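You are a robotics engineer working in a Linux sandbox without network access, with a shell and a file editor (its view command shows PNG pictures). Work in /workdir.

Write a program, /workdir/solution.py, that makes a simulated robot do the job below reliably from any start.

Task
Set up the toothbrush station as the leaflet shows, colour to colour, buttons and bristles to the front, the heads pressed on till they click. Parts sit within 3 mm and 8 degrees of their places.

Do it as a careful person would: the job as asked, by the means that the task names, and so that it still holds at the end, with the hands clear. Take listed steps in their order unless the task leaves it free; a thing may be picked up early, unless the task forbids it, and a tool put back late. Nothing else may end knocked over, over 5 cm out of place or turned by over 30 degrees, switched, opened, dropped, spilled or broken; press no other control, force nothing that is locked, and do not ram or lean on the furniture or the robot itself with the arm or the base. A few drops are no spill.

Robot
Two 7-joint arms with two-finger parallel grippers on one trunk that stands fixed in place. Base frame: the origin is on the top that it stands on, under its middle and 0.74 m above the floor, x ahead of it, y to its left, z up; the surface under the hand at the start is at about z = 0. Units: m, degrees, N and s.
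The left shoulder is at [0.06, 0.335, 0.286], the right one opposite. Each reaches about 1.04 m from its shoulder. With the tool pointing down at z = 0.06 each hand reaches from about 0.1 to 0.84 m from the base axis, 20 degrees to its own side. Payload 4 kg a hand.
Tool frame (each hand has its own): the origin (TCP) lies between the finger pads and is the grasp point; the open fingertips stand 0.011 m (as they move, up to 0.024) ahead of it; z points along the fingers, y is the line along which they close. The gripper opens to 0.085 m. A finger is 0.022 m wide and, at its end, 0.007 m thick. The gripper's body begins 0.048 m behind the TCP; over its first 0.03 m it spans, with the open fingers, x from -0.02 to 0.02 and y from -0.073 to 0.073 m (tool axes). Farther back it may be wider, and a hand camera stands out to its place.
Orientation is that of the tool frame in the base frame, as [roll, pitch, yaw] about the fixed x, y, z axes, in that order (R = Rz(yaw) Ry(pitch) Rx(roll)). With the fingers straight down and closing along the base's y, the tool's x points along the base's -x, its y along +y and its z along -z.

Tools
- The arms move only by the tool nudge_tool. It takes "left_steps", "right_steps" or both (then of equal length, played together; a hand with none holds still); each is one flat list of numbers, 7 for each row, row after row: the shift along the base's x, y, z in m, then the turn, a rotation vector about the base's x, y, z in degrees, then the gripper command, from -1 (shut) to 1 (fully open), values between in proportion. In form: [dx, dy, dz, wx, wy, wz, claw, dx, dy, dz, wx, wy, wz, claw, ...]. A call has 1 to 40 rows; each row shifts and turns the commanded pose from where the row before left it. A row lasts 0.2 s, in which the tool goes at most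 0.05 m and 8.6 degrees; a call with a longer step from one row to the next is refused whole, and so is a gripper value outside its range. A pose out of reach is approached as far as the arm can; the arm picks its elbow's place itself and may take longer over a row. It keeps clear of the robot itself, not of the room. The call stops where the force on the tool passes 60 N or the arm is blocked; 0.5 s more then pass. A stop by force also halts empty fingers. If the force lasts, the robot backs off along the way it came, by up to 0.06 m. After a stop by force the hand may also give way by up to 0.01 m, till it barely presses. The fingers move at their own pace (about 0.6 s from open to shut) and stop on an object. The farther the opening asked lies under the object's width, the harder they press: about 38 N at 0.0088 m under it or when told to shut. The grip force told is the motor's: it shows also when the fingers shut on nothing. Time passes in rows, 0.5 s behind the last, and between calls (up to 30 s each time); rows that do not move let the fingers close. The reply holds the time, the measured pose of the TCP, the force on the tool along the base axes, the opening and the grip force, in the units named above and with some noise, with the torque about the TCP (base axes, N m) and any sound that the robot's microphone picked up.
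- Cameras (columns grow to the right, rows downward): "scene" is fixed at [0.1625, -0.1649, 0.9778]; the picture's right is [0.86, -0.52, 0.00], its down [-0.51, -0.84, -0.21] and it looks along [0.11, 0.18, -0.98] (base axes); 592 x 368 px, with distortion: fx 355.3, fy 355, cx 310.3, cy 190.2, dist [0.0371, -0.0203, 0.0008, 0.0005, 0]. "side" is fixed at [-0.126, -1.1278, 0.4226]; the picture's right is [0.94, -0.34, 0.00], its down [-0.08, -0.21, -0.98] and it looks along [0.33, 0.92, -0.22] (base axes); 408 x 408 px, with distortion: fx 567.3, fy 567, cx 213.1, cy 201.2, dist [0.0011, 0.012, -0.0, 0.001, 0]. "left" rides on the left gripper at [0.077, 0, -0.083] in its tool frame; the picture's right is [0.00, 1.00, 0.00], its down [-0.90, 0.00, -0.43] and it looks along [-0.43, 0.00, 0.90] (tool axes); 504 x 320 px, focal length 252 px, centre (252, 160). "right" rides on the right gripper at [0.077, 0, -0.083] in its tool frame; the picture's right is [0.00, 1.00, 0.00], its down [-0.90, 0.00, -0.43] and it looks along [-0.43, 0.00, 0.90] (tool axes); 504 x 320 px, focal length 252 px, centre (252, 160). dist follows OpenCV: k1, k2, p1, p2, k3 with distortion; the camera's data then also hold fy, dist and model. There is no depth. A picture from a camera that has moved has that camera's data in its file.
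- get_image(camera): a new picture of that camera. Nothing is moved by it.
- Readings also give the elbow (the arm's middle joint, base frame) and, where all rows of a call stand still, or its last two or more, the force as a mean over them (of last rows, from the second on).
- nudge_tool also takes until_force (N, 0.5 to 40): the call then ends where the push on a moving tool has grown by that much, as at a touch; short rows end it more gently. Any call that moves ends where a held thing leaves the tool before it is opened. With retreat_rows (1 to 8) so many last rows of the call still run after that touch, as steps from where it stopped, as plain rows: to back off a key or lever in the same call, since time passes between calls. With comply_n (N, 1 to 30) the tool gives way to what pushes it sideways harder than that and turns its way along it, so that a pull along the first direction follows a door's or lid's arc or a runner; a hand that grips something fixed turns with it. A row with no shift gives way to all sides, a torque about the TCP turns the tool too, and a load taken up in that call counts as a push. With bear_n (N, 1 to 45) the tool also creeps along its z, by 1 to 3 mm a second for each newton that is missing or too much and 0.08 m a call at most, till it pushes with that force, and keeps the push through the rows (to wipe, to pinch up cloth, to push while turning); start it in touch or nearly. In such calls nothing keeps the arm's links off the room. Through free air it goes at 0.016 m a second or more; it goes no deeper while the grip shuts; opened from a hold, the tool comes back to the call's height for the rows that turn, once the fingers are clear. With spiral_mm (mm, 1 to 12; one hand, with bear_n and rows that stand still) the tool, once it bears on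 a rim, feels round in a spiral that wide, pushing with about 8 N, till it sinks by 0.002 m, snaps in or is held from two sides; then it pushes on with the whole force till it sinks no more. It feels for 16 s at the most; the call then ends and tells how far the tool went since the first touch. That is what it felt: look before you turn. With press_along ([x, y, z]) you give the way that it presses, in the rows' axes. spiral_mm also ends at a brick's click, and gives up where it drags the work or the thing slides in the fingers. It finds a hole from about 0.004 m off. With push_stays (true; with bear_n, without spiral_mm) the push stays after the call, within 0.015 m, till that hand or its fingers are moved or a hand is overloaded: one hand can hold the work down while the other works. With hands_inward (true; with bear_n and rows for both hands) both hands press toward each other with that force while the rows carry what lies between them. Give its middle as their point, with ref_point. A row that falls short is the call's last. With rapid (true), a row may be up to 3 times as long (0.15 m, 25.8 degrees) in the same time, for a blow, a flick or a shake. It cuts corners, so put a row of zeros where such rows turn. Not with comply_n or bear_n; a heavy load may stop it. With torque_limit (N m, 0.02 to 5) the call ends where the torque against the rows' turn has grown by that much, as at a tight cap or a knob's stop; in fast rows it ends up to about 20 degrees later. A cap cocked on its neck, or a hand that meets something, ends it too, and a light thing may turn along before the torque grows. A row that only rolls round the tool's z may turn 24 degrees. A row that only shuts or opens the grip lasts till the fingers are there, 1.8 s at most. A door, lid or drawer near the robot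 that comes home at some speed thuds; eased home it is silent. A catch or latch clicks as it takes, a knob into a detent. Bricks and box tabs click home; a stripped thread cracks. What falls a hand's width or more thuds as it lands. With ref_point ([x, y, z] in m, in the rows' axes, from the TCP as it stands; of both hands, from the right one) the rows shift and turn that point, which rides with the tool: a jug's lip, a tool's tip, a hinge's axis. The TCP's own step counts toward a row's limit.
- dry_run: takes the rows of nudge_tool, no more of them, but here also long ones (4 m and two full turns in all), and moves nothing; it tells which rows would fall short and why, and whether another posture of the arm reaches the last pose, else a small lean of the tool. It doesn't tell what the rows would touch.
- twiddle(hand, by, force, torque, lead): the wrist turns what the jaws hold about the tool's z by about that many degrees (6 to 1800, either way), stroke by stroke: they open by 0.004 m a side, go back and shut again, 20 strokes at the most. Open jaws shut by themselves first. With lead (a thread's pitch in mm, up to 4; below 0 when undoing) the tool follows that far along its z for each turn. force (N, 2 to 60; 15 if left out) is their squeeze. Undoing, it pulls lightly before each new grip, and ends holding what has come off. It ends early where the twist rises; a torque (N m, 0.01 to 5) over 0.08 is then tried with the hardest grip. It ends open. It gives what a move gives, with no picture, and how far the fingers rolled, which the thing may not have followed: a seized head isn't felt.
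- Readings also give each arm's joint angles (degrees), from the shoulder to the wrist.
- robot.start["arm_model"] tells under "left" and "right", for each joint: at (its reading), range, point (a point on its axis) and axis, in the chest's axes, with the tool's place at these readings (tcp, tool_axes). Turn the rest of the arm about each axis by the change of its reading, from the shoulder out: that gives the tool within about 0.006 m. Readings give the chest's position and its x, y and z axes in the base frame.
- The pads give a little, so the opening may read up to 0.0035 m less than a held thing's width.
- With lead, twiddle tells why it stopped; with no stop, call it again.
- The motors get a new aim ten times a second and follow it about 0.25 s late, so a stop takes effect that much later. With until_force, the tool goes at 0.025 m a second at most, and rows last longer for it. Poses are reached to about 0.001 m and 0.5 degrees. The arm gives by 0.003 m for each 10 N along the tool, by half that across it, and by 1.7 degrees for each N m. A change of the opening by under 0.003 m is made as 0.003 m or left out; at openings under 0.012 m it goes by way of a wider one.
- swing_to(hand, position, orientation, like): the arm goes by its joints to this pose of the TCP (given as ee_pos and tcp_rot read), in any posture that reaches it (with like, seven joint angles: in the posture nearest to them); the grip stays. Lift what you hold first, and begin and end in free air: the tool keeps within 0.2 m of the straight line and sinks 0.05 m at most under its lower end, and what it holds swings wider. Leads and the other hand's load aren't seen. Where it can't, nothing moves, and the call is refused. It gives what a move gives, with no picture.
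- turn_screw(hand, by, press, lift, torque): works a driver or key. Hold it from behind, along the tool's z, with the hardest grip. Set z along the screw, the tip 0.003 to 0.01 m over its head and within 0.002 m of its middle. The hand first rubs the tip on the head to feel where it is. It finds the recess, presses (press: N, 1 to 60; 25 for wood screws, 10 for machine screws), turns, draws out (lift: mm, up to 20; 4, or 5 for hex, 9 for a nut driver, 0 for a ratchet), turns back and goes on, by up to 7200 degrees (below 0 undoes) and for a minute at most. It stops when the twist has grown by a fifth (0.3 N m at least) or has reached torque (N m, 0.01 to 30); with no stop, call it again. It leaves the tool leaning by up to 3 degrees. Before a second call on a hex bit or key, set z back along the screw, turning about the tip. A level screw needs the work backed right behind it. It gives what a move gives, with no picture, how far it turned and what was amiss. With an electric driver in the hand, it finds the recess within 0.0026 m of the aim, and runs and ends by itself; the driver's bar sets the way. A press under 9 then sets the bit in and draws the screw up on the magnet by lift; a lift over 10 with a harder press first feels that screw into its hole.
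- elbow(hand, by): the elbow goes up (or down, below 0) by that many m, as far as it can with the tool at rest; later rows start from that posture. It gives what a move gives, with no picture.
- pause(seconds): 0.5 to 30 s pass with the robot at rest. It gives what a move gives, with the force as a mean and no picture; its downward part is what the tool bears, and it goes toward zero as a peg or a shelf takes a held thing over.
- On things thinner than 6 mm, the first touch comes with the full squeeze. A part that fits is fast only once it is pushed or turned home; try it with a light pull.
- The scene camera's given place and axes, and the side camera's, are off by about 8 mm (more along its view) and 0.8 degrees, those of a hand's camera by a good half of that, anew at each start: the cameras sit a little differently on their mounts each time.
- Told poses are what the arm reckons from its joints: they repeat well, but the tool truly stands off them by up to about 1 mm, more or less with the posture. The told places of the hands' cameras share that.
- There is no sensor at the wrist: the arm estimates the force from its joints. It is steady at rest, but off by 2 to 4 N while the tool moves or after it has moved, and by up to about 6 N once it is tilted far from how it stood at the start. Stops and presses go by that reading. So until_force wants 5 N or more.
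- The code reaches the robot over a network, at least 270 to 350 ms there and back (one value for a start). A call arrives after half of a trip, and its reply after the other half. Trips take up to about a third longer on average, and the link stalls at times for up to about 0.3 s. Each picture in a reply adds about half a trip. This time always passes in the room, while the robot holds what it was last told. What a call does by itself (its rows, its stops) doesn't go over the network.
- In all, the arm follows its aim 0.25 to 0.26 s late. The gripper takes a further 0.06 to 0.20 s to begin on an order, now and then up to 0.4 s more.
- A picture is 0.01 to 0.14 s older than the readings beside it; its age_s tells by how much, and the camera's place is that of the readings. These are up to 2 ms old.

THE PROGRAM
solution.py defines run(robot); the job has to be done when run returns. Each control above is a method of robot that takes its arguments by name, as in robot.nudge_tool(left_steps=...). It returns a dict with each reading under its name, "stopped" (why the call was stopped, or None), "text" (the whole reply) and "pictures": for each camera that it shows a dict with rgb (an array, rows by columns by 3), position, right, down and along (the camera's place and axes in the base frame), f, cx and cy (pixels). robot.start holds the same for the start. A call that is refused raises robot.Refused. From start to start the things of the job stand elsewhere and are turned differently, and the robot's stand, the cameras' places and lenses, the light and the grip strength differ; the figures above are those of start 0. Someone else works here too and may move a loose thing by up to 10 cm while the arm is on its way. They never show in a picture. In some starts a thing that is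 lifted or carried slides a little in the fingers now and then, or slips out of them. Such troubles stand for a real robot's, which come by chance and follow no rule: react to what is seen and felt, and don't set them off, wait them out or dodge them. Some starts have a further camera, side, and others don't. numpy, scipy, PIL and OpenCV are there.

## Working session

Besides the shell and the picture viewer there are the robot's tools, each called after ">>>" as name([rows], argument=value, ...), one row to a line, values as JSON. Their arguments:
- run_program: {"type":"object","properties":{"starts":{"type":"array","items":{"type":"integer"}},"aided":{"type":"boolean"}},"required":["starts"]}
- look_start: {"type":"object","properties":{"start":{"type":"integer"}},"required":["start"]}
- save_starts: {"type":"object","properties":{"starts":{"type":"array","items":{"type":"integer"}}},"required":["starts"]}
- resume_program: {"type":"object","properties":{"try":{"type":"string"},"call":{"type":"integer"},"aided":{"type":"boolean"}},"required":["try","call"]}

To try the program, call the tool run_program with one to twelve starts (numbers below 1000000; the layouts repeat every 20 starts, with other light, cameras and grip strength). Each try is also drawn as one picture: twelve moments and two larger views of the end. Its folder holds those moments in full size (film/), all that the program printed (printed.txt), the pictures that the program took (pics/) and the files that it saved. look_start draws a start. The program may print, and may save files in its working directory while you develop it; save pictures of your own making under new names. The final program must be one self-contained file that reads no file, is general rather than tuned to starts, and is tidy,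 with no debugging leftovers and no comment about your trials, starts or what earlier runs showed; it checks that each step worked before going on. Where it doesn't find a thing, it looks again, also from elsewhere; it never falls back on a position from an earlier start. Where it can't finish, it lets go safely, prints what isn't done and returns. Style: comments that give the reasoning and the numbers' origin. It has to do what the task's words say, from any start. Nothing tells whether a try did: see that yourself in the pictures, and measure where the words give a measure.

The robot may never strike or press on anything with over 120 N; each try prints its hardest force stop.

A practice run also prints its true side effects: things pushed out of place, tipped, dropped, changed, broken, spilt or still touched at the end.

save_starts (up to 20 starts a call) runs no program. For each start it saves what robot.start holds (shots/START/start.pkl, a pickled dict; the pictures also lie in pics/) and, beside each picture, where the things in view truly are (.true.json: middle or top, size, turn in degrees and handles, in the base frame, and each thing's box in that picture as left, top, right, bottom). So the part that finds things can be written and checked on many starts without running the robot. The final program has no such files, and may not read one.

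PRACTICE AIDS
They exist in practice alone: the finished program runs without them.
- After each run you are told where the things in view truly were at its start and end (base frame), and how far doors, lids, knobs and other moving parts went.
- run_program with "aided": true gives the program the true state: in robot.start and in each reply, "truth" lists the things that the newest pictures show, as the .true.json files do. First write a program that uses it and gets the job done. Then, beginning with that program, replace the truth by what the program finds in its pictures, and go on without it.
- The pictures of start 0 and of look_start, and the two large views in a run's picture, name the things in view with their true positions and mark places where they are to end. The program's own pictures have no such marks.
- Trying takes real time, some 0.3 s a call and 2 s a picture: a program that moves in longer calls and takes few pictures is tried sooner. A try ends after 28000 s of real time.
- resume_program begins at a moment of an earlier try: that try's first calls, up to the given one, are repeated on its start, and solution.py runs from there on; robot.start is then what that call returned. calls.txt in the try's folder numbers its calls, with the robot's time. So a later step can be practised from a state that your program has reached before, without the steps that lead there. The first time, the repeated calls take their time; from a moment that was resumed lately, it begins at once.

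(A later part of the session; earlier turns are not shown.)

```bash
cd /workdir && cat src/a_head.py src/b_hand.py
```

```text
"""Set up the toothbrush station: handles, rings, heads (pressed till they click), sand timer.

Everything is found with the two hand cameras.  They are first calibrated on the station's
coloured socket frames.  Each part is then located by fitting its outline to colour evidence in
several pictures, and a grasp is chosen that is free of collisions both where the part lies and
where it has to go.  A part that cannot go there in one grasp is first stood up or laid out on a
free spot.  Every step ends with a look, and what is not in its place is done again.

Units are m, degrees and N.  The kit's measures were taken from calibrated close-up pictures,
the gripper's from its data sheet and from pictures by the other hand's camera.
"""
from copy import copy
from functools import lru_cache

import cv2
import numpy as np
from scipy.optimize import least_squares
from scipy.spatial.transform import Rotation

# ---------------------------------------------------------------------------------------------
# Poses
# ---------------------------------------------------------------------------------------------
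UP = np.array([0.0, 0.0, 1.0])
DOWN = np.diag([-1.0, 1.0, -1.0])  # fingers down, closing along y, camera on the robot's side


def turn(vector):
    """Rotation matrices from rotation vectors in degrees."""
    return Rotation.from_rotvec(np.array(vector, float), degrees=True).as_matrix()


def turn_z(angle):
    return turn(np.multiply.outer(angle, UP))


def unit(vectors):
    return vectors / np.linalg.norm(vectors, axis=-1, keepdims=True)


def angle_between(a, b):
    return np.degrees(np.arccos(np.clip(np.sum(a * b, axis=-1), -1, 1)))


def upright_turn(axis):
    """Rotation vector of the shortest turn that takes the vertical to this axis."""
    return unit(np.cross(UP, axis) + [1e-9, 0, 0]) * angle_between(axis, UP)[..., None]


def frame(place, axes=np.eye(3)):
    """Homogeneous transforms (also many at once)."""
    shape = np.broadcast_shapes(np.shape(place)[:-1], np.shape(axes)[:-2])
    result = np.zeros(shape + (4, 4))
    result[..., :3, :3], result[..., :3, 3], result[..., 3, 3] = axes, place, 1
    return result


def carry(pose, points):
    """Points (n x 3) given in a frame, in the frame's parent."""
    return points @ np.swapaxes(pose[..., :3, :3], -1, -2) + pose[..., None, :3, 3]


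def raised(pose, height):
    return frame(np.multiply.outer(height, UP)) @ pose


def tool_pose(coordinates):
    """From (x, y, z, lean about x, lean about y, yaw): DOWN is first yawed, then leant."""
    q = np.array(coordinates, float)
    flat = q.reshape(-1, 6)
    axes = turn(flat[:, [3, 4, 4]] * [1, 1, 0]) @ turn_z(flat[:, 5]) @ DOWN
    return frame(q[..., :3], axes.reshape(q.shape[:-1] + (3, 3)))


def lean_of(poses):
    return angle_between(poses[..., :3, 2], -UP)


def combinations(*values):
    return [grid.ravel() for grid in np.meshgrid(*[np.array(v, float) for v in values], indexing='ij')]


def ramp(value, low, high):
    return np.clip((value - low) / (high - low), 0, 1)


# ---------------------------------------------------------------------------------------------
# The gripper (tool frame)
# ---------------------------------------------------------------------------------------------
FULL_OPENING = 0.085
PAD_HALF_WIDTH, PAD_LENGTH = 0.011, 0.0375
CAMERA_PLACE = np.array([0.077, 0.0, -0.083])
CAMERA_ALONG = np.array([-0.43, 0.0, 0.90])
WRIST_BACK, UPPER_ARM, FOREARM = 0.31, 0.421, 0.314  # from the arm model
FOOT_ZONE = 0.06  # the robot keeps its gripper this far from the axis of an arm's foot, but for near the table


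def fingertip(opening):
    """How far the fingertips stand ahead of the TCP: they swing on 57.5 mm links."""
    return np.sqrt(0.0575 ** 2 - (opening / 2 - 0.0057) ** 2) - 0.033


def box_corners(x, y, z):
    return np.array([[a, b, c] for a in x for b in y for c in z], float)


def finger_blocks(opening):
    """Both fingers as convex blocks, each a pair of rectangles (x range, y range, z)."""
    inner, tip = opening / 2, fingertip(opening)
    pad, link = (-PAD_HALF_WIDTH, PAD_HALF_WIDTH), (-0.0195, 0.0195)
    blocks = [
        [(pad, (inner, inner + 0.007), tip), (pad, (inner, inner + 0.013), tip - 0.006)],
        [(pad, (inner, inner + 0.013), tip - 0.006), (pad, (inner, inner + 0.014), tip - 0.034)],
        [((-0.0135, 0.0135), (inner + 0.002, inner + 0.016), tip - 0.034),
         ((-0.0135, 0.0135), (inner + 0.002, inner + 0.030), tip - 0.051)],
        [((-0.0135, 0.0135), (inner + 0.015, inner + 0.030), tip - 0.051),
         ((-0.0135, 0.0135), (0.040, 0.073), -0.076)],
        [(link, (inner + 0.002, inner + 0.014), tip - 0.038), (link, (0.006, 0.020), -0.075)],
    ]
    return blocks + [[(x, (-y[1], -y[0]), z) for x, y, z in block] for block in blocks]


def spaced(low, high, spacing):
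    return np.linspace(low, high, int(np.ceil(np.max(np.abs(np.subtract(high, low))) / spacing)) + 1)


def block_points(blocks, spacing):
    """Points on the surfaces of such blocks."""
    points = []
    for block in blocks:
        layers = spaced(*[np.r_[x, y, z] for x, y, z in block], spacing)
        for number, (x0, x1, y0, y1, z) in enumerate(layers):
            points += [(x, y, z) for x in spaced(x0, x1, spacing) for y in spaced(y0, y1, spacing)
                       if number in (0, len(layers) - 1) or x in (x0, x1) or y in (y0, y1)]
    return np.array(points)


@lru_cache(maxsize=None)
def finger_points(opening):
    return block_points(finger_blocks(opening), 0.007)


def body_points():
    boxes = [((-0.02, 0.02), (-0.042, 0.042), (-0.048, -0.078)),  # palm
             ((0.04, 0.10), (-0.02, 0.02), (-0.074, -0.112)),  # camera
             ((-0.062, -0.033), (-0.015, 0.015), (-0.08, -0.122)),  # cable plug
             ((0.03, 0.072), (-0.045, 0.045), (-0.138, -0.18))]  # wrist module
    around = np.linspace(0, 2 * np.pi, 24, endpoint=False)
    tube = [(r * np.cos(a), r * np.sin(a), z) for a in around for r, z in
            [(0.03, -0.076)] + [(0.042 if z > -0.15 else 0.047, z) for z in spaced(-0.076, -0.36, 0.018)]]
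    return np.vstack([block_points([[(x, y, z) for z in ends] for x, y, ends in boxes], 0.013), tube])


BODY_POINTS = body_points()


# ---------------------------------------------------------------------------------------------
# One arm with its gripper and camera
# ---------------------------------------------------------------------------------------------
class Hand:
    """The arm is kept with its elbow straight over the line from shoulder to wrist.  There it is
    clear of the wall, and its joints follow from the tool's pose alone."""

    def __init__(self, robot, name):
        self.robot, self.name = robot, name
        self.side = 1 if name == 'left' else -1
        self.shoulder = np.array([0.06, 0.335 * self.side, 0.286])
        self.model = {key: np.array(values) for key, values in robot.start['arm_model'][name].items()}
        # At the park the last joint is in mid-range, and the upper arm leans clear of its upright dead point.
        self.park = tool_pose([0.44, 0.36 * self.side, 0.36, 0, 0, 180])
        self.mount = np.zeros(6)  # the camera's shift (m) and turn (rad) from its told place
        self.white = np.array([225.0, 215.0, 198.0])  # under warm room light, until it is measured
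        self.wall = 0.47  # y of the wall on the left: as near as it may be, until the station is found
        self.jaws = FULL_OPENING  # the opening that is asked for
        self.load = None  # points of the held part, in the tool frame
        self.clicked = False  # whether a click was heard since the last grasp
        self.take_reply(robot.start)

    def take_reply(self, reply):
        axes = Rotation.from_euler('xyz', reply[self.name + '_tcp_rot'], degrees=True).as_matrix()
        self.pose = frame(reply[self.name + '_ee_pos'], axes)
        self.opening = reply[self.name + '_opening']
        self.squeeze = reply[self.name + '_finger_force']
        self.elbow = np.array(reply[self.name + '_elbow'], float)
        self.joints = np.array(reply[self.name + '_joint angles'], float)
        self.stopped = reply.get('stopped')
        self.clicked |= any('heard' in line and ('snap' in line or 'click' in line)
                            for line in reply.get('text', '').splitlines())

    def call(self, control, **arguments):
        """A call that is refused moves nothing, and counts as stopped."""
        try:
            self.take_reply(control(**arguments))
        except self.robot.Refused:
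            self.stopped = 'refused'

    def posture(self, poses):
        """For tool poses: the way from shoulder to wrist, the elbow's place, the wrist's bend (below
        0 where it would fold the other way) and the last joint's angle."""
        along = poses[..., :3, 2]
        reach = poses[..., :3, 3] - WRIST_BACK * along - self.shoulder
        length = np.linalg.norm(reach, axis=-1, keepdims=True)
        line = reach / length
        across = unit(np.cross(line, UP))
        share = np.clip((FOREARM ** 2 + length ** 2 - UPPER_ARM ** 2) / (2 * FOREARM * length), -1, 1)
        forearm = line * share - np.cross(across, line) * np.sqrt(1 - share ** 2)
        hinge = np.cross(along, forearm)
        bend = angle_between(forearm, along) * np.sign(np.sum(hinge * across, axis=-1))
        twist = np.arctan2(-np.sum(hinge * poses[..., :3, 0], axis=-1), np.sum(hinge * poses[..., :3, 1], axis=-1))
        return reach, self.shoulder + reach - FOREARM * forearm, bend, np.degrees(twist)

    def strain(self, poses):
        """0 for an easy pose, up to 1 at the end of what the arm is asked for, more beyond that.  The
        elbow folds to a reach of 0.25 m, the wrist bends to 117 degrees, the last joint turns to 175.
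        The links have to pass 0.1 m in front of the camera mast, which stands at the origin."""
        reach, elbow, bend, twist = self.posture(poses)
        length = np.linalg.norm(reach, axis=-1)
        inmost = self.shoulder + reach / np.maximum(1, -reach[..., 1:2] / self.shoulder[1])  # up to the middle
        from_mast = np.maximum(inmost[..., 0], inmost[..., 1] * self.side)
        return np.max([np.zeros_like(length), (0.31 - length) / 0.04, (length - 0.66) / 0.05,
                       (25 - bend) / 15, (bend - 95) / 15, (abs(twist) - 120) / 40,
                       (elbow[..., 1] - self.wall + 0.16) / 0.075, (0.14 - from_mast) / 0.04], axis=0)

    def links(self, joints):
        """For these joint angles, the frames that carry the arm model's seven joints and its tool."""
        links = [frame(self.shoulder * UP)]  # the chest
        for point, axis, angle in zip(self.model['point'], self.model['axis'], joints - self.model['at']):
            links.append(links[-1] @ frame(point, turn(axis * angle)) @ frame(-point))
        return np.array(links)

    def elbow_forecast(self, poses):
        """The elbow's y at these poses, if the arm follows them with the least turning of its joints."""
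        joints, forecast = self.joints, []
        for pose in poses:
            for _ in range(2):
                links = self.links(joints)
                tool = links[7] @ frame(self.model['tcp'], self.model['tool_axes'].T)
                points = carry(links[:7], self.model['point'][:, None])[:, 0]
                axes = np.einsum('nij,nj->ni', links[:7, :3, :3], self.model['axis'])
                jacobian = np.c_[np.cross(axes, tool[:3, 3] - points), axes].T
                spin = Rotation.from_matrix(pose[:3, :3] @ tool[:3, :3].T).as_rotvec()
                change = np.linalg.pinv(jacobian, 0.005) @ np.r_[pose[:3, 3] - tool[:3, 3], spin]
                joints = np.clip(joints + np.degrees(change), *self.model['range'].T)
            forecast.append(points[3, 1])
        return np.array(forecast)

    def coordinates(self, pose):
        """The inverse of tool_pose.  Paths are straight in these, so the yaw is counted in the same
        turn as the last joint: then no path crosses that joint's end."""
        lean = upright_turn(-pose[..., :3, 2])
        level = turn(-lean) @ pose[..., :3, :3] @ DOWN
        reach, _, _, twist = self.posture(pose)
        about = 180 + np.degrees(np.arctan2(reach[..., 1], reach[..., 0])) + twist
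        yaw = about + (np.degrees(np.arctan2(level[..., 1, 0], level[..., 0, 0])) - about + 180) % 360 - 180
        return np.concatenate([pose[..., :3, 3], lean[..., :2], yaw[..., None]], axis=-1)

    def between(self, start, end, step, angle):
        """Poses from just after start to end, at most a step (m) and an angle apart."""
        a, b = self.coordinates(start), self.coordinates(end)
        swing = np.linalg.norm(b[3:5] - a[3:5]) + abs(b[5] - a[5])
        count = int(max(1, np.ceil(np.linalg.norm(b[:3] - a[:3]) / step), np.ceil(swing / angle)))
        return list(tool_pose(np.linspace(a, b, count + 1)[1:]))

    def over(self, pose, height):
        """The pose raised, and moved outward if the fingers or the load are in the zone round the foot."""
        points = np.vstack([finger_points(self.jaws)] + ([] if self.load is None else [self.load]))
        lack = FOOT_ZONE + 0.009 - np.linalg.norm((carry(pose, points) - self.shoulder)[:, :2], axis=1).min()
        return frame(max(0, lack) * unit((pose[:3, 3] - self.shoulder) * [1, 1, 0])) @ raised(pose, height)

    def nudge(self, poses, **options):
        steps = []
        for last, pose in zip([self.pose, *poses], poses):
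            spin = Rotation.from_matrix(pose[:3, :3] @ last[:3, :3].T).as_rotvec(degrees=True)
            steps += [*(pose[:3, 3] - last[:3, 3]), *spin, 2 * self.jaws / FULL_OPENING - 1]
        self.call(self.robot.nudge_tool, **{self.name + '_steps': [float(v) for v in steps]}, **options)

    def holding(self):
        """Empty fingers go on to the opening that was asked for."""
        return self.opening > self.jaws + 0.003 and self.squeeze > 5

    def move(self, *path, step=0.045):
        """Through free air; False if the arm fell short or lost its load.  As the tool turns, the elbow
        swings aside by up to 2 mm a degree, and near the arm's dead point by more than that.  The rows
        are split so that it can be put back in time."""
        step, angle = (step, 8.3) if self.load is None else (min(step, 0.02), 5)
        poses, limit = [self.pose], self.wall - 0.07  # 0.04 m from the wall the elbow would touch it
        for start, end in zip([self.pose, *path], path):
            if not np.allclose(start, end, atol=0.0005):  # a still row keeps the corner from being cut
                poses += self.between(start, end, step, angle) + [end]
        while len(poses) > 2:
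            ahead, before = np.array(poses[:-1]), self.elbow[1]
            turned = np.cumsum(Rotation.from_matrix(ahead[1:, :3, :3] @ ahead[:-1, :3, :3].swapaxes(1, 2)).magnitude())
            elbows = self.posture(ahead)[1][:, 1]
            worst = np.maximum.accumulate(np.maximum(before + elbows[1:] - elbows[0] + 0.002 * np.degrees(turned),
                                                     self.elbow_forecast(ahead[1:]) + 0.015))
            count = np.clip(np.sum((worst < limit) & (np.degrees(turned) < 130)), 1, 39)
            self.nudge(poses[:count + 1])  # the first row makes up for what the last call missed
            poses = poses[count:]
            if self.stopped or self.miss(poses[0]) > 0.012 or (self.load is not None and not self.holding()):
                return False
            if np.linalg.norm(self.elbow - self.posture(self.pose)[1]) > 0.14:
                self.call(self.robot.elbow, hand=self.name, by=0.1)
            if self.elbow[1] > max(limit - 0.05, self.posture(self.pose)[1][1] + 0.01):
                self.tuck_elbow()
            if self.elbow[1] > max(limit, before + 0.002):
                return False
        return True

    def tuck_elbow(self):
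        """Swing the elbow up to 60 mm away from the wall.  If no joint turns by over 45 degrees, the tool
        strays by 5 mm at most on the way."""
        def places(joints):
            """Three points of the tool and the elbow's y, which is given less weight."""
            links = self.links(joints)
            elbow = carry(links[3], self.model['point'])[3]
            return np.r_[carry(links[7], self.model['tcp'] + 0.1 * np.eye(3)).ravel(), 0.2 * elbow[1]]

        wanted = places(self.joints) - np.r_[np.zeros(9), 0.2 * 0.06]
        change = least_squares(lambda joints: places(joints) - wanted, self.joints, x_scale=10).x - self.joints
        self.swing(self.pose, self.joints + change / max(1, abs(change).max() / 45))

    def feel(self, target, force, step=0.002):
        """Toward the target until something pushes back with this force; True if it did.  A stop comes
        0.25 s late, so at 2 mm a row the push grows by another 8 N."""
        poses = self.between(self.pose, target, step, 4)
        for first in range(0, len(poses), 40):
            self.nudge(poses[first:first + 40], until_force=force)
            if self.stopped:
                return True
        return False

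    def miss(self, target):
        """How far off the tool is, at the TCP or at the ends of what it may hold."""
        points = np.array([[0, 0, 0], [0, 0, 0.12], [0.05, 0, 0]])
        return np.linalg.norm(carry(self.pose, points) - carry(target, points), axis=1).max()

    def trim(self, target, point=(0, 0, 0)):
        """Bring this point (tool frame) to where the target has it.  The joints' friction leaves 0.5 mm
        at random after every move, so only what is well over that is worth another try."""
        for tolerance in (0.0009, 0.0014, 0.0025):
            if np.linalg.norm((self.pose - target) @ np.r_[point, 1]) < tolerance:
                return True
            if tolerance < 0.002:
                self.nudge(self.between(self.pose, target, 0.01, 4))
        return False

    def set_jaws(self, opening):
        self.jaws = float(np.clip(opening, 0, FULL_OPENING))
        self.nudge([self.pose] * 2)

    def wound_up(self):
        """While the upper arm is about upright, joints 1 and 3 may turn against each other toward their
        ends.  At the park they can be turned back without a wide swing."""
        return abs(self.joints[[0, 2]]).max() > 125

    def swing(self, pose, joints):
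        angles = Rotation.from_matrix(pose[:3, :3]).as_euler('xyz', degrees=True)
        self.call(self.robot.swing_to, hand=self.name, position=pose[:3, 3].tolist(),
                  orientation=angles.tolist(), like=[float(angle) for angle in joints])

    def swing_to_park(self):
        """From any posture to the one that the paths are planned for."""
        self.move(raised(self.pose, max(0, self.park[2, 3] - self.pose[2, 3])), step=0.03)
        self.swing(self.park, [0, 10, 0, 80, 0, 90, 0])
        if self.stopped:
            self.move(self.park)

    def picture(self):
        return View(self, self.robot.get_image(camera=self.name)['pictures'][self.name])


def looking_at(point, distance, lean_x=0.0, lean_y=0.0, yaw=180.0):
    """The tool poses that have this point in the middle of the hand camera's picture."""
    distance, *angles = np.broadcast_arrays(distance, 0, 0, 0, lean_x, lean_y, yaw)
    offset = CAMERA_PLACE + np.multiply.outer(distance, CAMERA_ALONG)
    return frame(point) @ tool_pose(np.stack(angles, axis=-1)) @ frame(-offset)
```

```bash
cd /workdir && cat src/c_view.py; sed -n 1,230p src/d_parts.py
```

```text
# ---------------------------------------------------------------------------------------------
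# Pictures
# ---------------------------------------------------------------------------------------------
def chroma(rgb, white):
    """log(R/G) and log(G/B) against white, which shade hardly changes.  The cameras bleach
    highlights, which the inner logarithm undoes; the 12 calms the noise in the dark."""
    level = np.log(-np.log(1 - np.minimum(rgb * white[1] / white + 12, 270) / 280))
    return level[..., :2] - level[..., 1:]


def colour_evidence(rgb, white, colour):
    """How surely each pixel has this colour, from 0 to 1.  The chromas are: board (-0.3, 0.3),
    wood (0.1, 0.2) to (0.45, 0.6), blue (-0.6, -0.85), pink (0.9, -0.3), orange (1.05, 1.0),
    yellow (0.3, 1.6), bristles and sand (-0.35, -0.2).  Each ramp is centred about halfway to the
    neighbouring colour."""
    if colour == 'hole':  # darker than its neighbourhood
        level = rgb.max(axis=2) + 5
        brightest = cv2.GaussianBlur(cv2.dilate(level, np.ones((13, 13))), (0, 0), 2)
        return 1 - cv2.GaussianBlur(level, (0, 0), 1) / brightest
    red, warm = np.moveaxis(chroma(rgb, white), -1, 0)
    if colour == 'blue':
        return ramp(-warm, 0.15, 0.55) * ramp(-red, -0.3, -0.1)
    if colour == 'pink':
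        return ramp(red - warm, 0.2, 0.8) * ramp(red, 0.15, 0.4) * ramp(-warm, -0.3, -0.1)
    if colour == 'orange':
        return ramp(red, 0.48, 0.8) * ramp(warm, 0.2, 0.45) * ramp(red - 0.45 * warm, 0, 0.25)
    if colour == 'yellow':
        return ramp(warm - red, 0.25, 0.55) * ramp(warm, 0.65, 1.0)
    # A head's colours are common ones, so they count only where they stand out from their surroundings.
    # A median over twice a head's width keeps the borders between large areas and wipes out all that is slim.
    around = cv2.medianBlur(rgb.astype(np.uint8), 45).astype(np.float32)
    tint = np.linalg.norm(chroma(rgb, white) - chroma(around, white), axis=-1)
    brighter = (rgb[..., 1] + 12) / (around[..., 1] + 12)
    odd = ramp(np.hypot(tint, 0.4 * np.log(brighter)), 0.08, 0.25)
    if colour == 'cyan':
        cyan = ramp(-red, 0.05, 0.2) * ramp(-warm, -0.12, 0.02) * ramp(warm, -0.6, -0.4)
        lit = ramp(rgb[..., 1] / white[1], 0.12, 0.25)
        return cyan * odd * lit * ramp(-rgb[..., 0], -225, -205)  # overexposed white looks cool, too
    # The stem is 'pale': in shade it takes on the wood's tint, but it is neither green nor gaudy.
    pale = ramp(np.hypot(red + 0.31, warm - 0.29), 0.12, 0.26) * ramp(-np.hypot(red - 0.05, warm - 0.1), -0.6, -0.45)
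    pale *= ramp(rgb[..., 1], 12, 28) * ramp(brighter, 0.36, 0.6)  # its dark shadow has no colour either
    return cv2.morphologyEx((pale * odd).astype(np.float32), cv2.MORPH_OPEN, np.ones((3, 3)))


class View:
    """A picture of a hand camera.  What is hidden, or black in shade, counts as unknown (NaN)."""

    def __init__(self, hand, picture):
        self.hand, self.tool, self.opening = hand, hand.pose, hand.opening
        self.rgb = cv2.GaussianBlur(np.asarray(picture['rgb'], np.float32), (0, 0), 0.6)
        axes = np.array([picture['right'], picture['down'], picture['along']]).T
        self.told = frame(picture['position'], Rotation.from_matrix(axes).as_matrix())
        self.focal = picture['f']
        self.centre = np.array([picture['cx'], picture['cy']]) - 0.5

    def camera(self, mount=None):
        mount = self.hand.mount if mount is None else mount
        return self.told @ frame(mount[:3], turn(np.degrees(mount[3:])))

    @property
    def eye(self):
        return self.camera()[:3, 3]

    def pixels(self, local):
        return local[..., :2] / np.maximum(local[..., 2:], 1e-3) * self.focal + self.centre

    def project(self, points, mount=None):
        camera = self.camera(mount)
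        return self.pixels((points - camera[:3, 3]) @ camera[:3, :3])

    def rays(self, pixels):
        return np.c_[(pixels - self.centre) / self.focal, np.ones(len(pixels))] @ self.camera()[:3, :3].T

    def hidden(self, solids, margin=2):
        """The pixels behind the fingers and behind these convex sets of points."""
        fingers = [carry(self.tool, np.vstack([box_corners(x, y, [z]) for x, y, z in block]))
                   for block in finger_blocks(self.opening)]
        mask = np.zeros(self.rgb.shape[:2], np.uint8)
        for points in fingers + list(solids):
            corners = np.clip(self.project(points), -3000, 3000).round().astype(np.int32)
            cv2.fillConvexPoly(mask, cv2.convexHull(corners), 1)
        return cv2.dilate(mask, np.ones((2 * margin + 1,) * 2, np.uint8)) > 0

    def evidence(self, colour, solids=()):
        found = colour_evidence(self.rgb, self.hand.white, colour).astype(np.float32)
        black = cv2.erode(self.rgb.max(axis=2), np.ones((3, 3))) < 14
        found[self.hidden(solids) | (black & (colour not in ('hole', 'pale')))] = np.nan
        return found


def sample(image, pixels):
    """Bilinear values at an (n x m x 2) array of pixels; NaN outside of the picture."""
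    pixels = np.clip(pixels, -9, 9999).astype(np.float32)
    return np.vstack([cv2.remap(image, part, None, cv2.INTER_LINEAR, borderValue=(np.nan,) * 4)
                      for part in np.array_split(pixels, len(pixels) // 30000 + 1)])


# ---------------------------------------------------------------------------------------------
# The station.  Its frame: origin on the table under its middle, -x to the front.
# ---------------------------------------------------------------------------------------------
BOARD_TOP, SOCKET_FLOOR, STATION_TOP = 0.009, 0.017, 0.033
SOCKETS = {'blue': 0.068, 'orange': 0.016, 'pink': -0.036}  # y of each colour's socket
TIMER_HOLE = -0.084
FRAME_HALF = np.array([0.0166, 0.0186])  # outer edge of the 4 mm wide coloured frames
FRAME_TINTS = np.array([[-0.41, -0.91], [0.78, 0.62], [0.93, -0.35]])  # their directions in log(R/G), log(G/B)


def frame_edges(count):
    """Points on the outer edges of the three coloured frames, and their outward normals."""
    along = np.linspace(-0.75, 0.75, count)
    places = [(side, t) for side in (-1, 1) for t in along] + [(t, side) for side in (-1, 1) for t in along]
    normals = np.c_[np.trunc(places), np.zeros(4 * count)]
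    points = [np.c_[places * FRAME_HALF + [0, y], np.full(4 * count, STATION_TOP)] for y in SOCKETS.values()]
    return np.array(points), np.array([normals] * 3)


def station_pose(x, y, yaw):
    return frame(np.stack(np.broadcast_arrays(x, y, 0.0), axis=-1), turn_z(yaw))


def match_station(view, guess, reach, step, yaws, solids=()):
    """Search a grid round the guess (x, y, yaw) for the three frames.  Each is judged against the
    white beside it, so that the camera's colour cast need not be known yet."""
    points, normals = frame_edges(2)
    rgb = view.rgb + 12
    white = ramp(rgb.min(axis=2) / rgb.max(axis=2), 0.58, 0.7) * ramp(rgb[..., 1] / view.hand.white[1], 0.25, 0.45)
    image = np.dstack([np.log(rgb[..., :2] / rgb[..., 1:]), white]).astype(np.float32)
    image[view.hidden(solids)] = np.nan
    x, y = combinations(*[spaced(-reach, reach, step)] * 2)
    best = (0.0, guess)
    for yaw in guess[2] + np.array(yaws, float):
        poses, match = station_pose(guess[0] + x, guess[1] + y, yaw), 0
        for tint, p, n in zip(FRAME_TINTS, points, normals):
            inside, outside = (sample(image, view.project(carry(poses, p + way * n))) for way in (-0.002, 0.004))
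            change = (inside - outside)[..., :2]
            along, off = change @ tint, abs(change @ [tint[1], -tint[0]])
            match += np.nan_to_num(ramp(along - off, 0.07, 0.35) * outside[..., 2]).mean(axis=1) / len(FRAME_TINTS)
        i = match.argmax()
        if match[i] > best[0]:
            best = (match[i], np.array([guess[0] + x[i], guess[1] + y[i], yaw]))
    return best


def measure_edges(view, station, solids=()):
    """Find the frames' outer edges within 3 pixels of where this station pose puts them.
    Returns the model points that were found, their pixels and the edge normals in the picture."""
    points, normals = (a.reshape(-1, 3) for a in frame_edges(9))
    pose = station_pose(*station)
    at, outside, beside = (view.project(carry(pose, points + 0.001 * shift))
                           for shift in (0, normals, np.cross(normals, UP)))
    across = (beside - at)[:, ::-1] * [1, -1]
    across *= (np.sign(np.sum(across * (outside - at), axis=1)) / np.linalg.norm(across, axis=1))[:, None]
    level = view.rgb / view.hand.white
    whiteness = (level.min(axis=2) - 0.7 * level.max(axis=2)).astype(np.float32)  # any colour is low
    whiteness[view.hidden(solids)] = np.nan
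    offsets = np.arange(-3.75, 3.8, 0.25)
    profile = sample(whiteness, at[:, None] + offsets[:, None] * across[:, None])
    rise, offsets = np.nan_to_num(profile[:, 6:] - profile[:, :-6]), offsets[3:-3]
    peak = rise.max(axis=1, keepdims=True)
    weight = np.clip(rise - 0.6 * peak, 0, None) * (abs(offsets - offsets[rise.argmax(axis=1), None]) < 1.6)
    shift = weight @ offsets / (weight.sum(axis=1) + 1e-9)
    found = (peak[:, 0] > 0.07) & np.isfinite(profile).all(axis=1)
    return points[found], (at + shift[:, None] * across)[found], across[found]


def fit_station(views, guesses, calibrate, solids=()):
    """The station's (x, y, yaw) from the frames' edges, and with calibrate also the mount of
    the camera.  Blur moves every edge outward alike, which is one more unknown."""
    hand = views[0].hand
    unknowns = np.r_[np.mean(guesses, axis=0), 0.0, hand.mount if calibrate else []]
    for _ in range(3):
        edges = [measure_edges(view, guess, solids) for view, guess in zip(views, guesses)]

        def residuals(u):
            mount = u[4:] if calibrate else hand.mount
            errors = [np.sum((view.project(carry(station_pose(*u[:3]), points), mount) - at) * across, axis=1) + u[3]
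                      for view, (points, at, across) in zip(views, edges)]
            # Mounts are told to about 4 mm and 0.45 degrees; that counts as 0.3 pixels.
            return np.concatenate(errors + [u[3:4], 0.3 * mount / ([0.004] * 3 + [0.008] * 3)])

        scale = np.array([1e-3, 1e-3, 0.3, 1] + [1e-3] * 6)[:len(unknowns)]
        unknowns = least_squares(residuals, unknowns, loss='soft_l1', f_scale=0.4, x_scale=scale).x
        guesses = [unknowns[:3]] * len(views)
        if calibrate:
            hand.mount = unknowns[4:]
    return unknowns[:3], int(np.sum(abs(residuals(unknowns)[:-7]) < 0.7))


def station_white(view, station):
    points, normals = (a.reshape(-1, 3) for a in frame_edges(5))
    around = carry(station_pose(*station), points + 0.006 * normals)
    return np.nanmedian(sample(view.rgb, view.project(around)[None])[0], axis=0)


# ---------------------------------------------------------------------------------------------
# The parts.  Their frames: origin in the middle, z up as they finally stand, -x to the front.
# ---------------------------------------------------------------------------------------------
class Piece:
    """A column with rounded-rectangle sections (z, x of the middle, flat x, flat y, radius)."""

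    def __init__(self, colour, sections, samples=6, ends=(-1, 1)):
        self.colour, self.ends, self.sections = colour, ends, np.array(sections, float)
        low, high = self.sections[[0, -1], 0]
        self.sides = self.at(low + (high - low) * (np.arange(samples) + 0.5) / samples)
        around = np.linspace(0, 2 * np.pi, 36, endpoint=False)[:, None]
        self.hull = self.rim(self.sections, around[::3]).reshape(-1, 3)
        dense = self.at(np.linspace(low, high, int((high - low) / 0.002) + 2))
        filled = np.vstack([dense] + [self.sections[[0, -1]] * [1, 1, k, k, k] for k in (0.2, 0.5, 0.75)])
        self.skin = self.rim(filled, around).reshape(-1, 3)

    def at(self, heights):
        return np.stack([np.interp(heights, self.sections[:, 0], column) for column in self.sections.T], axis=-1)

    @staticmethod
    def rim(sections, angles):
        """The points of these sections where the surface faces these azimuths."""
        z, x, flat_x, flat_y, radius = sections.T
        cos, sin = np.cos(angles), np.sin(angles)
        return np.stack(np.broadcast_arrays(x + flat_x * np.tanh(4 * cos) + radius * cos,
                                            flat_y * np.tanh(4 * sin) + radius * sin, z), axis=-1)

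    def outline(self, eyes):
        """The outline seen from each eye (part frame): its points and their outward directions."""
        x, y, z = (eyes - [self.sides[0, 1], 0, 0]).T[..., None]
        facing = np.arctan2(y, x)
        half = np.arccos(np.minimum(1, self.sides[:, 4].mean() / np.hypot(x, y)))
        arc, count = np.linspace(-0.85, 0.85, 7), len(self.sides)
        angles = [np.repeat(facing + half, count, axis=1), np.repeat(facing - half, count, axis=1)]
        sections, lengthwise = [self.sides, self.sides], [np.zeros(2 * count)]
        for end in self.ends:  # of an end that faces the eye the far rim is the outline, else the near
            section = self.sections[-1 if end > 0 else 0]
            angles.append(np.where(end * (z - section[0]) > 0, facing + np.pi + (np.pi - half) * arc,
                                   facing + half * arc))
            sections.append(np.tile(section, (len(arc), 1)))
            lengthwise.append(np.full(len(arc), 0.7 * end))
        angles, lengthwise = np.hstack(angles), np.concatenate(lengthwise)
        radial = np.sqrt(1 - lengthwise ** 2)
        outward = np.stack(np.broadcast_arrays(radial * np.cos(angles), radial * np.sin(angles), lengthwise), axis=-1)
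        return self.rim(np.vstack(sections), angles), outward


def rod(colour, low, high, radius, samples=2):
    return Piece(colour, [(low, 0, 0, 0, radius), (high, 0, 0, 0, radius)], samples)


def stretch(low, high):
    return np.outer(np.arange(low + 0.0005, high, 0.001), UP)


class Hold:
    """Where the pads may take a part: a line of points 1 mm apart, and the part's width there.  The
    centres lie along the z of the axes, the azimuths are those of the jaws about it (0: closing along
    y).  Only a final hold fixes the part in the fingers well enough to put it in its place."""

    def __init__(self, line, width, centres, azimuths=range(0, 360, 15), cost=0.0, final=True, axes=np.eye(3)):
        self.line, self.width, self.centres, self.azimuths = line, width, centres, azimuths
        self.cost, self.final, self.axes = cost, final, axes


def endwise(radius, length, cost):
    """A hold by both end faces, within this radius of the axis."""
    circle = turn_z(np.arange(0, 360, 8)) @ [radius, 0, 0]
    return Hold(circle, length, (0,), (0, 180), cost, final=False, axes=turn([90, 0, 0]))


class Part:
    """A kind of part tells:
    marks      which way round it is: (colour, points, weight, the side they show from or None)
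    clue       what gives it away if its own colour is a common one: (colour, points)
    entry      how far it sinks from the first rim that it can meet to its seat
    slack      how far over its seat it may be let go; proud: how far over it it rests till it is pressed
    most_lean  how far the tool may lean while it puts the part there
    bites      how far the fingertips may reach past a hold's centre; shifts: the same across the pads
    grip       how much of its axis the pads should cover; keep_off: the stretch that they must not
    """
    marks, shifts, slack, proud = (), (0,), 0.0, 0.0
    clue = keep_off = stand = rests_on = None
    round = reversible = socketed = False

    def __init__(self, name, pieces):
        self.name, self.pieces = name, pieces
        self.skin = np.vstack([piece.skin for piece in pieces])
        self.hull = np.vstack([piece.hull for piece in pieces])
        self.pose, self.seat = None, None  # None while it is lost; its place in the station's frame
        self.last_seen, self.views = np.array([0.25, 0.0, 0.0]), []
        self.on_shaft = False  # whether it may be on its shaft
        self.pressed, self.done, self.tries, self.bad_picks = False, False, 0, []

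    def solids(self):
        return [carry(self.pose, piece.hull) for piece in self.pieces]

    def underside(self, poses):
        """How far the lowest point lies under the middle."""
        return -np.min(poses[..., 2, :3] @ self.hull.T, axis=-1)


class Handle(Part):
    socketed = True
    entry, most_lean, bites, grip = 0.016, 20, (0.012, 0.007), 0.015
    keep_off = stretch(0, 0.02)  # the button must not be pressed
    holds = [Hold(stretch(-0.06, 0.046), 0.027, (0.042, 0.039, -0.015, -0.03, -0.045), (0, 180)),
             Hold(stretch(-0.06, 0.046), 0.023, (0.042, 0.039, -0.015, -0.03, -0.045), (90, 270), cost=0.6),
             Hold(stretch(-0.06, 0.046), 0.027, (0.039, -0.015, -0.04), cost=2.0, final=False)]
    stand = box_corners((-0.018, 0.018), (-0.02, 0.02), [0.023])

    def __init__(self, colour):
        radii = (-0.075, 0.007), (-0.06, 0.0083), (0.04, 0.008), (0.0505, 0.0065)
        body = [(z, 0, 0.0032, 0.0052, radius) for z, radius in radii]
        super().__init__(colour + ' handle', [Piece(colour, body, 12), rod(None, 0.05, 0.075, 0.0025)])
        self.seat = np.array([0, SOCKETS[colour], SOCKET_FLOOR + 0.075])
        # The white button is 11 mm wide; points just in and just out of its sides tell the handle's turn.
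        self.marks = [(colour, box_corners([-0.0115], sides, (0.004, 0.009, 0.014)), weight, (-1, 0, 0))
                      for sides, weight in (((-0.0047, 0, 0.0047), -0.5), ((-0.0064, 0.0064), 0.3))]


class Ring(Part):
    round = reversible = True
    entry, most_lean, bites, grip = 0.024, 55, (0.007, 0.004), 0.007
    shifts, slack = (0, -0.004, 0.004, -0.007, 0.007), 0.008  # the pads are wider than it
    holds = [Hold(stretch(-0.0045, 0.0045), 0.0185, (0,)),
             endwise(0.007, 0.009, cost=1.0)]  # when it stands on edge
    # The outline is nearly round from most sides; the hole's place in it tells the tilt.
    marks = [('hole', np.outer([0.003 * face], UP), 0.8, face * UP) for face in (-1, 1)]

    def __init__(self, colour, handle):
        super().__init__(colour + ' ring', [rod(colour, -0.0045, 0.0045, 0.0095)])
        self.rests_on, self.seat = handle, handle.seat + (0.051 + 0.0045) * UP


class Head(Part):
    entry, proud, most_lean, bites, grip = 0.015, 0.009, 10, (0.008, 0.004), 0.012
    holds = [Hold(stretch(0.014, 0.034) - [0.003, 0, 0], 0.011, (0.022,), (0, 180)),  # flat sides, which square it up
             Hold(stretch(-0.034, -0.008), 0.0135, (-0.026, -0.02, -0.014), cost=0.3, final=False),
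             endwise(0.0005, 0.07, cost=2.5)]
    clue = 'cyan', box_corners((-0.011, -0.008, -0.005), (-0.003, 0, 0.003), (0.017, 0.023, 0.029))  # the bristles
    marks = [(*clue, 0.2, None)]
    stand = box_corners((-0.005, 0.005), (-0.005, 0.005), [0.023])

    def __init__(self, handle, ring):
        stem = [(z, 0, 0, 0, r) for z, r in ((-0.035, 0.0072), (-0.014, 0.0072), (0, 0.006), (0.012, 0.004))]
        brush = [(z, -0.005, 0.006, 0.0035, 0.002) for z in (0.014, 0.034)]
        super().__init__('head for the ' + handle.name,
                         [Piece('pale', stem, 8, ends=(-1,)), Piece('pale', brush, 4, ends=(1,))])
        self.rests_on, self.seat = ring, ring.seat + (0.0045 + 0.035) * UP


class Timer(Part):
    round = socketed = True
    entry, most_lean, bites, grip = 0.016, 65, (0.02, 0.012, 0.007), 0.007
    holds = [Hold(stretch(0.030, 0.038), 0.0235, (0.034,)),
             Hold(stretch(-0.038, -0.019), 0.0235, (-0.028,), cost=0.5, final=False),
             Hold(stretch(-0.019, 0.030), 0.0225, (0.02, 0.005), cost=1.5)]
    marks = [('cyan', np.outer((-0.016, -0.013, -0.010), UP), 0.1, None)]  # the sand

    def __init__(self):
        super().__init__('sand timer', [rod('yellow', -0.038, -0.019, 0.012, 3), rod('yellow', 0.030, 0.038, 0.012),
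                                        rod(None, -0.019, 0.030, 0.011)])
        self.seat = np.array([0, TIMER_HOLE, SOCKET_FLOOR + 0.038])


# ---------------------------------------------------------------------------------------------
# The room as a height map
# ---------------------------------------------------------------------------------------------
TALL = 1.0  # what can't be passed over
TABLE_BACK = -0.1  # x of the table's edge behind the robot


class Relief:
    CELL, CORNER, SIZE = 0.002, np.array([-0.2, -0.8], np.float32), (550, 800)

    def __init__(self, heights=None):
        self.heights = np.zeros(self.SIZE, np.float32) if heights is None else heights
        self.x, self.y = (self.CORNER[i] + self.CELL * np.arange(self.SIZE[i]) for i in (0, 1))

    def cells(self, points):
        index = ((points[..., :2] - self.CORNER) / self.CELL + 0.5).astype(np.int32)
        return np.clip(index[..., 0], 0, self.SIZE[0] - 1), np.clip(index[..., 1], 0, self.SIZE[1] - 1)

    def height(self, points):
        return self.heights[self.cells(points)]

    def gap(self, poses, points):
        """For each pose, the least height of these points over what stands under them."""
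        if poses.ndim > 2 and poses[..., 0, 0].size > 500:  # in batches, to spare memory
            flat = poses.reshape(-1, 4, 4)
            return np.concatenate([self.gap(flat[i:i + 500], points)
                                   for i in range(0, len(flat), 500)]).reshape(poses.shape[:-2])
        world = carry(poses.astype(np.float32), points.astype(np.float32))
        return np.min(world[..., 2] - self.height(world), axis=-1)

    def within(self, corners):
        outline = cv2.convexHull(np.stack(self.cells(corners)[::-1], axis=-1))
        return cv2.fillConvexPoly(np.zeros(self.SIZE, np.uint8), outline, 1) > 0

    def add_block(self, corners):
        np.maximum(self.heights, self.within(corners) * np.float32(corners[:, 2].max()), out=self.heights)

    def add_points(self, points):
        np.maximum.at(self.heights, self.cells(points), points[:, 2])

    def widened(self, margin):
        size = 2 * round(margin / self.CELL) + 1
        return Relief(cv2.dilate(self.heights, cv2.getStructuringElement(cv2.MORPH_ELLIPSE, (size, size))))


def pillar(x, y, radius, top):
    return rod(None, 0, top, radius * 1.03).hull + [x, y, 0]


class Scene:
    """What is known of the room.  The station stands loose on the board and may be shifted."""
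    BOARD = box_corners((-0.13, 0.15), (-0.33, 0.33), [BOARD_TOP])
    STATION = box_corners((-0.045, 0.045), (-0.108, 0.108), [STATION_TOP])
    ROBOT = [pillar(0.06, 0.335, 0.048, TALL), pillar(0.06, -0.335, 0.048, TALL),  # the arms' feet
             pillar(0, 0, 0.052, 0.06), box_corners((-0.09, 0.073), (-0.032, 0.032), [0.105]),  # the mast's foot
             box_corners((-0.2, 0.025), (-0.025, 0.025), [TALL])]

    def __init__(self):
        self.handles = [Handle(colour) for colour in ('pink', 'orange', 'blue')]
        self.rings = [Ring(handle.pieces[0].colour, handle) for handle in self.handles]
        self.heads = [Head(handle, ring) for handle, ring in zip(self.handles, self.rings)]
        self.timer = Timer()
        self.parts = self.handles + self.rings + self.heads + [self.timer]
        self.station = None  # x, y, yaw
```

```bash
cd /workdir && sed -n 230,475p src/d_parts.py
```

```text
        self.station = None  # x, y, yaw
        self.board = None  # its frame is the station's at the start
        self.stands = []  # the handles' holders and the heads' pegs
        self.leaflet, self.wall = None, None  # x of the leaflet's foot, y of the wall on the left

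    @property
    def frame(self):
        return station_pose(*self.station)

    def set_station(self, station):
        if self.station is None:
            # The leaflet's foot stands at least 15 mm behind the board, the wall 0.26 m beside it.
            self.board, self.leaflet, self.wall = station_pose(*station), station[0] + 0.165, station[1] + 0.59
        else:
            shift = station_pose(*station) @ np.linalg.inv(self.frame)
            for part in self.parts:
                if part.pose is not None and self.ground().height(part.pose[:3, 3]) > BOARD_TOP + 0.001:
                    part.pose = shift @ part.pose
        self.station = np.array(station)

    def goal(self, part):
        return self.frame @ frame(part.seat)

    def ground(self):
        """What things can lie on."""
        relief = Relief()
        relief.add_block(carry(self.board, self.BOARD))
        relief.add_block(carry(self.frame, self.STATION))
        return relief

    def relief(self, without=()):
        relief = self.ground()
        for block in self.ROBOT + self.stands:
            relief.add_block(block)
        x, y = relief.x, relief.y
        foot = np.full(len(y), self.leaflet)
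        for part in self.parts:  # where a part has rolled beyond that, the leaflet stands farther back
            if part.pose is not None and part.pose[2, 3] < 0.02:
                beyond = carry(part.pose, part.hull)[:, 0].max() + 0.004
                foot = np.maximum(foot, beyond * (abs(y - part.pose[1, 3]) < 0.1))
        leaflet = np.clip((x[:, None] - foot) * 1.9, 0, 0.275)  # 0.265 m high, leaning back by 30 degrees
        relief.heights += leaflet * (abs(y - self.board[1, 3]) < 0.34)
        relief.heights[x > self.leaflet + 0.2] = relief.heights[:, y > self.wall] = TALL
        for part in self.parts:
            if part.pose is not None and part not in without:
                relief.add_points(carry(part.pose, part.skin))
        return relief

    def solids(self, without=()):
        return [solid for part in self.parts if part.pose is not None and part not in without
                for solid in part.solids()]

    def lookalikes(self, colour):
        """The station's own marks of a colour: the socket's frame and the label in front."""
        if colour not in SOCKETS:
            return []
        x, y = FRAME_HALF
        strips = [box_corners(*ranges, [STATION_TOP]) for side in (-1, 1) for ranges in
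                  (((side * x, side * (x - 0.004)), (-y, y)), ((-x, x), (side * y, side * (y - 0.004))))]
        label = box_corners([-0.045], (-0.012, 0.012), (0.012, 0.028))
        return [carry(self.frame, corners + [0, SOCKETS[colour], 0]) for corners in strips + [label]]


# ---------------------------------------------------------------------------------------------
# Finding a part's pose in pictures
# ---------------------------------------------------------------------------------------------
# Spreads of a pose search: shift (m) and turn along x, y, z, and the turn about the part's axis.
FREE = np.array([0.004, 0.004, 0.004, 8, 8, 8, 25])
LEVEL = np.array([0.001, 0.001, 0.001, 0, 0, 2, 10])
RESTING = np.array([0.0015, 0.0015, 0, 0, 0, 2, 10])
SHIFTED = np.array([0.0015, 0.0015, 0, 0, 0, 0, 0])
NEUTRAL = 0.3  # what a hidden bit of outline is worth
CONVINCING = 0.5


class Finder:
    """Rates poses of a part: its colour should lie just inside of its outline, not just outside."""

    def __init__(self, scene, part, views):
        self.part, self.views, self.ground, self.goal = part, views, scene.ground(), scene.goal(part)
        self.random = np.random.default_rng(0)
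        colours = {piece.colour for piece in part.pieces if piece.colour} | {mark[0] for mark in part.marks}
        others = scene.solids(without=[part])
        self.evidence = [{colour: view.evidence(colour, others + scene.lookalikes(colour)) for colour in colours}
                         for view in views]
        self.cover, self.others = scene.relief(without=scene.parts), scene.relief(without=[part])
        self.floor = Relief(cv2.erode(self.ground.heights, np.ones((5, 5))))  # no part lies deeper than this
        for y in [*SOCKETS.values(), TIMER_HOLE]:
            self.floor.heights[self.floor.within(carry(scene.frame, pillar(0, y, 0.02, 0)))] = SOCKET_FLOOR

    def rate(self, poses, band=0.0012):
        """Per pose: the score, the mean contrast along the visible outline (1 at best), and how
        much outline is visible (in whole views).  band is how far from the outline to look."""
        score, contrast, visible = np.zeros((3, len(poses)))
        for view, evidence in zip(self.views, self.evidence):
            local = np.linalg.inv(view.camera()) @ poses
            eyes = -np.einsum('nij,ni->nj', local[:, :3, :3], local[:, :3, 3])
            width = np.maximum(band, 1.5 * local[:, 2, 3] / view.focal)[:, None, None]
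            values = []
            for piece in (piece for piece in self.part.pieces if piece.colour):
                points, outward = piece.outline(eyes)
                inside, outside = (sample(evidence[piece.colour], view.pixels(carry(local, points + shift * outward)))
                                   for shift in (-width, width))
                world = carry(poses, points)
                cover = self.cover.height(world)
                sunk = (world[..., 2] < cover - 0.002) & (cover < 0.04) & self.part.socketed & (poses[:, 2:3, 2] > 0.9)
                values.append(np.where(sunk, np.nan, inside - outside))
            values = np.hstack(values)
            contrast += np.nansum(values, axis=1) / values.shape[1]
            visible += np.isfinite(values).mean(axis=1)
            for colour, points, weight, normal in self.part.marks:
                agrees = np.nan_to_num(sample(evidence[colour], view.pixels(carry(local, points))) - 0.4).mean(axis=1)
                shows = 1 if normal is None else ramp(eyes @ normal / np.linalg.norm(eyes, axis=1), 0.15, 0.4)
                score += weight * agrees * shows
        buried = np.clip(-self.floor.gap(poses, self.part.hull) - 0.002, 0, None)
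        score += contrast - NEUTRAL * visible - 100 * buried
        return score, contrast / (visible + 1e-9), visible

    def refine(self, pose, spread, band=0.0012, rounds=10, count=140):
        """Cross-entropy search: draw poses, and draw the next ones like the best of them."""
        def varied(changes):
            axes = turn(changes[:, 3:6]) @ pose[:3, :3] @ turn_z(changes[:, 6] * (not self.part.round))
            return frame(pose[:3, 3] + changes[:, :3], axes)

        mean, covariance = np.zeros(7), np.eye(7)
        for _ in range(rounds):
            draws = self.random.multivariate_normal(mean, covariance, count)
            best = draws[np.argsort(-self.rate(varied(draws * spread), band)[0])[:count // 7]]
            covariance = 0.25 * covariance + 0.75 * (best - mean).T @ (best - mean) / len(best)
            mean = best.mean(axis=0)
        return varied(mean[None] * spread)[0]

    def best_of(self, poses, handicap=0.0):
        return poses[int(np.argmax(self.rate(np.array(poses))[0] - handicap))]

    def polish(self, pose):
        """Fit closely, trying the ways round that look alike, and prefer the pose in which the
        part would rest: upright or lying, and on the ground.  A tilt counts only if something
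        props it; a ring's shows poorly, so it has to fit much better."""
        part = self.part
        pose = self.refine(pose, FREE * 0.5, 0.002, 6)
        turns = [0] if part.round else [0, 90, 180, 270]
        flips = [0] if part.reversible or pose[2, 2] > 0.9 else [0, 180]
        middle = -0.012 * isinstance(part, Handle) * UP  # of what is coloured
        ways = [pose @ frame(middle) @ frame(-turn([flip, 0, 0]) @ middle, turn([flip, 0, 0]) @ turn_z(spin))
                for flip in flips for spin in turns]
        pose = self.refine(self.best_of([self.refine(way, FREE * 0.4, 0.002, 4) for way in ways]), FREE * 0.2)
        if part.reversible and pose[2, 2] < 0:
            pose = pose @ frame([0, 0, 0], turn([180, 0, 0]))
        tilt = angle_between(pose[:3, 2], UP)
        ideal = 90 * round(tilt / 90)
        around = part.skin[::3] + 0.004 * unit(part.skin[::3])
        propped = np.ptp(self.others.height(carry(pose, around))) > 0.004
        level = frame(pose[:3, 3], turn(unit(upright_turn(pose[:3, 2]) + 1e-9) * (ideal - tilt)) @ pose[:3, :3])
        spread = np.ones(7)
        if ideal == 90 and not part.round:  # on one of its faces, and tipped until both ends bear
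            spin, spread[6] = np.degrees(np.arctan2(level[2, 1], level[2, 0])), 0
            tips = frame(level[:3, 3], turn(np.outer(spaced(-10, 10, 1), np.cross(UP, level[:3, 2]))) @ level[:3, :3])
            faces = [tips @ frame([0, 0, 0], turn_z(spin + face)) for face in turns]
            rests = [self.grounded(face[part.underside(face).argmin()]) for face in faces]
            level = self.best_of([self.refine(rest, RESTING * spread, 0.002, 4) for rest in rests])
        handicap = [np.inf if not propped and (ideal > 0 or tilt > 10) else 0.2 if part.reversible else 0.1, 0.07, 0]
        fits = [pose, self.refine(level, LEVEL * spread), self.refine(self.grounded(level), RESTING * spread)]
        return self.best_of(fits, np.array(handicap) * len(self.views))

    def grounded(self, pose):
        return raised(pose, -self.floor.gap(pose, self.part.hull))

    def guesses(self, spots, count):
        """Random resting poses that put one of these spots (colour, points) on a blob of its colour."""
        part, random, poses = self.part, self.random, []
        for view, evidence in zip(self.views, self.evidence):
            for colour, points in spots:
                blobs = (np.nan_to_num(evidence[colour]) > 0.5).astype(np.uint8)
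                labels = cv2.connectedComponents(blobs)[1]
                v, u = np.nonzero(blobs if colour == 'cyan' else cv2.erode(blobs, np.ones((2, 2), np.uint8)))
                rays = view.rays(np.c_[u, v])
                depth = cv2.distanceTransform(blobs, cv2.DIST_L2, 3)[v, u] ** 2  # the middles count most
                weight = depth / np.bincount(labels[v, u], depth)[labels[v, u]] ** 0.75
                weight *= self.cover.height(view.eye + rays * (0.03 - view.eye[2]) / rays[:, 2:]) < 0.3
                if weight.sum() == 0:
                    continue
                n = count // len(self.views) // len(spots)
                rays = rays[random.choice(len(rays), n, p=weight / weight.sum())]
                tilt = np.choose(random.choice(3, n, p=(0.25, 0.55, 0.2)), [0, 90, random.uniform(0, 110, n)])
                axes = (turn_z(random.uniform(0, 360, n)) @ turn(np.outer(tilt, [0, 1, 0]))
                        @ turn_z(random.uniform(0, 360, n)))
                arm = np.einsum('nij,nj->ni', axes, points[random.integers(len(points), size=n)])
                over_ground = part.underside(axes) + arm[:, 2]
                ground = BOARD_TOP
                for _ in range(2):
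                    place = view.eye + rays * ((ground + over_ground - view.eye[2]) / rays[:, 2])[:, None] - arm
                    ground = self.ground.height(place)
                poses.append(frame(place, axes)[(self.cover.height(place) < 0.06) & (rays[:, 2] < -0.3)])
        return np.concatenate(poses) if poses else np.zeros((0, 4, 4))

    def convincing(self, pose):
        """Whether the part shows well at this pose and could be at rest there, on the ground or on
        its shaft.  That rules out its picture on the leaflet."""
        part, place = self.part, pose[:3, 3]
        _, contrast, visible = self.rate(pose[None], 0.002)
        borne = self.ground.gap(pose, part.hull) < 0.004 or np.linalg.norm(place - self.goal[:3, 3]) < 0.015
        clue = 1.0 if part.clue is None else max(
            np.nan_to_num(sample(evidence[part.clue[0]], view.project(carry(pose[None], part.clue[1])))).mean()
            for view, evidence in zip(self.views, self.evidence))
        # The clue may be turned away or bleached; a clear outline in two pictures makes up for it.
        revealed = clue > 0.2 or (visible[0] > 1.3 and contrast[0] + clue > 0.72)
        return (contrast[0] > CONVINCING and visible[0] > 0.7 and borne and revealed and
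                place[0] > TABLE_BACK and self.cover.height(place) < 0.05)

    def gone(self, pose, enough=0.8):
        """Whether the pictures show enough of this place to tell that the part isn't there."""
        _, contrast, visible = self.rate(pose[None], 0.003)
        return contrast[0] < 0.3 and visible[0] > enough

    def find(self, starts):
        """The part's pose near one of these, or elsewhere if that fits clearly better; else None."""
        poses = [self.polish(self.refine(start, FREE * 0.7, 0.003, 5)) for start in starts]
        poses = [pose for pose in poses if self.convincing(pose)]
        other = self.search()
        if other is None or not poses:
            return self.best_of(poses) if poses else other
        return self.best_of(poses + [other], np.r_[np.zeros(len(poses)), 0.1 * len(self.views)])

    def search(self):
        """The part's pose wherever these pictures show it, else None."""
        pose = self.search_from([self.part.clue]) if self.part.clue else None
        spots = [(piece.colour, piece.sides[:, [1, 2, 0]] * [1, 0, 1]) for piece in self.part.pieces if piece.colour]
        return self.search_from(spots) if pose is None else pose

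    def search_from(self, spots):
        poses = self.guesses(spots, 8000)
        if len(poses) == 0:
            return None
        score, _, visible = self.rate(poses, 0.004)
        poses = poses[np.argsort(-(score + 0.2 * visible * (score > -0.2 * visible)))[:400]]
        starts = []
        while len(poses) and len(starts) < 8:
            starts.append(self.refine(poses[0], FREE, 0.003, 7, 100))
            alike = abs(poses[:, :3, 2] @ poses[0, :3, 2]) > 0.85
            poses = poses[~(alike & (np.linalg.norm(poses[:, :3, 3] - poses[0, :3, 3], axis=1) < 0.02))]
        starts = np.array(starts)[np.argsort(-self.rate(np.array(starts), 0.002)[0])[:3]]
        poses = [pose for pose in map(self.polish, starts) if self.convincing(pose)]
        return self.best_of(poses) if poses else None
```

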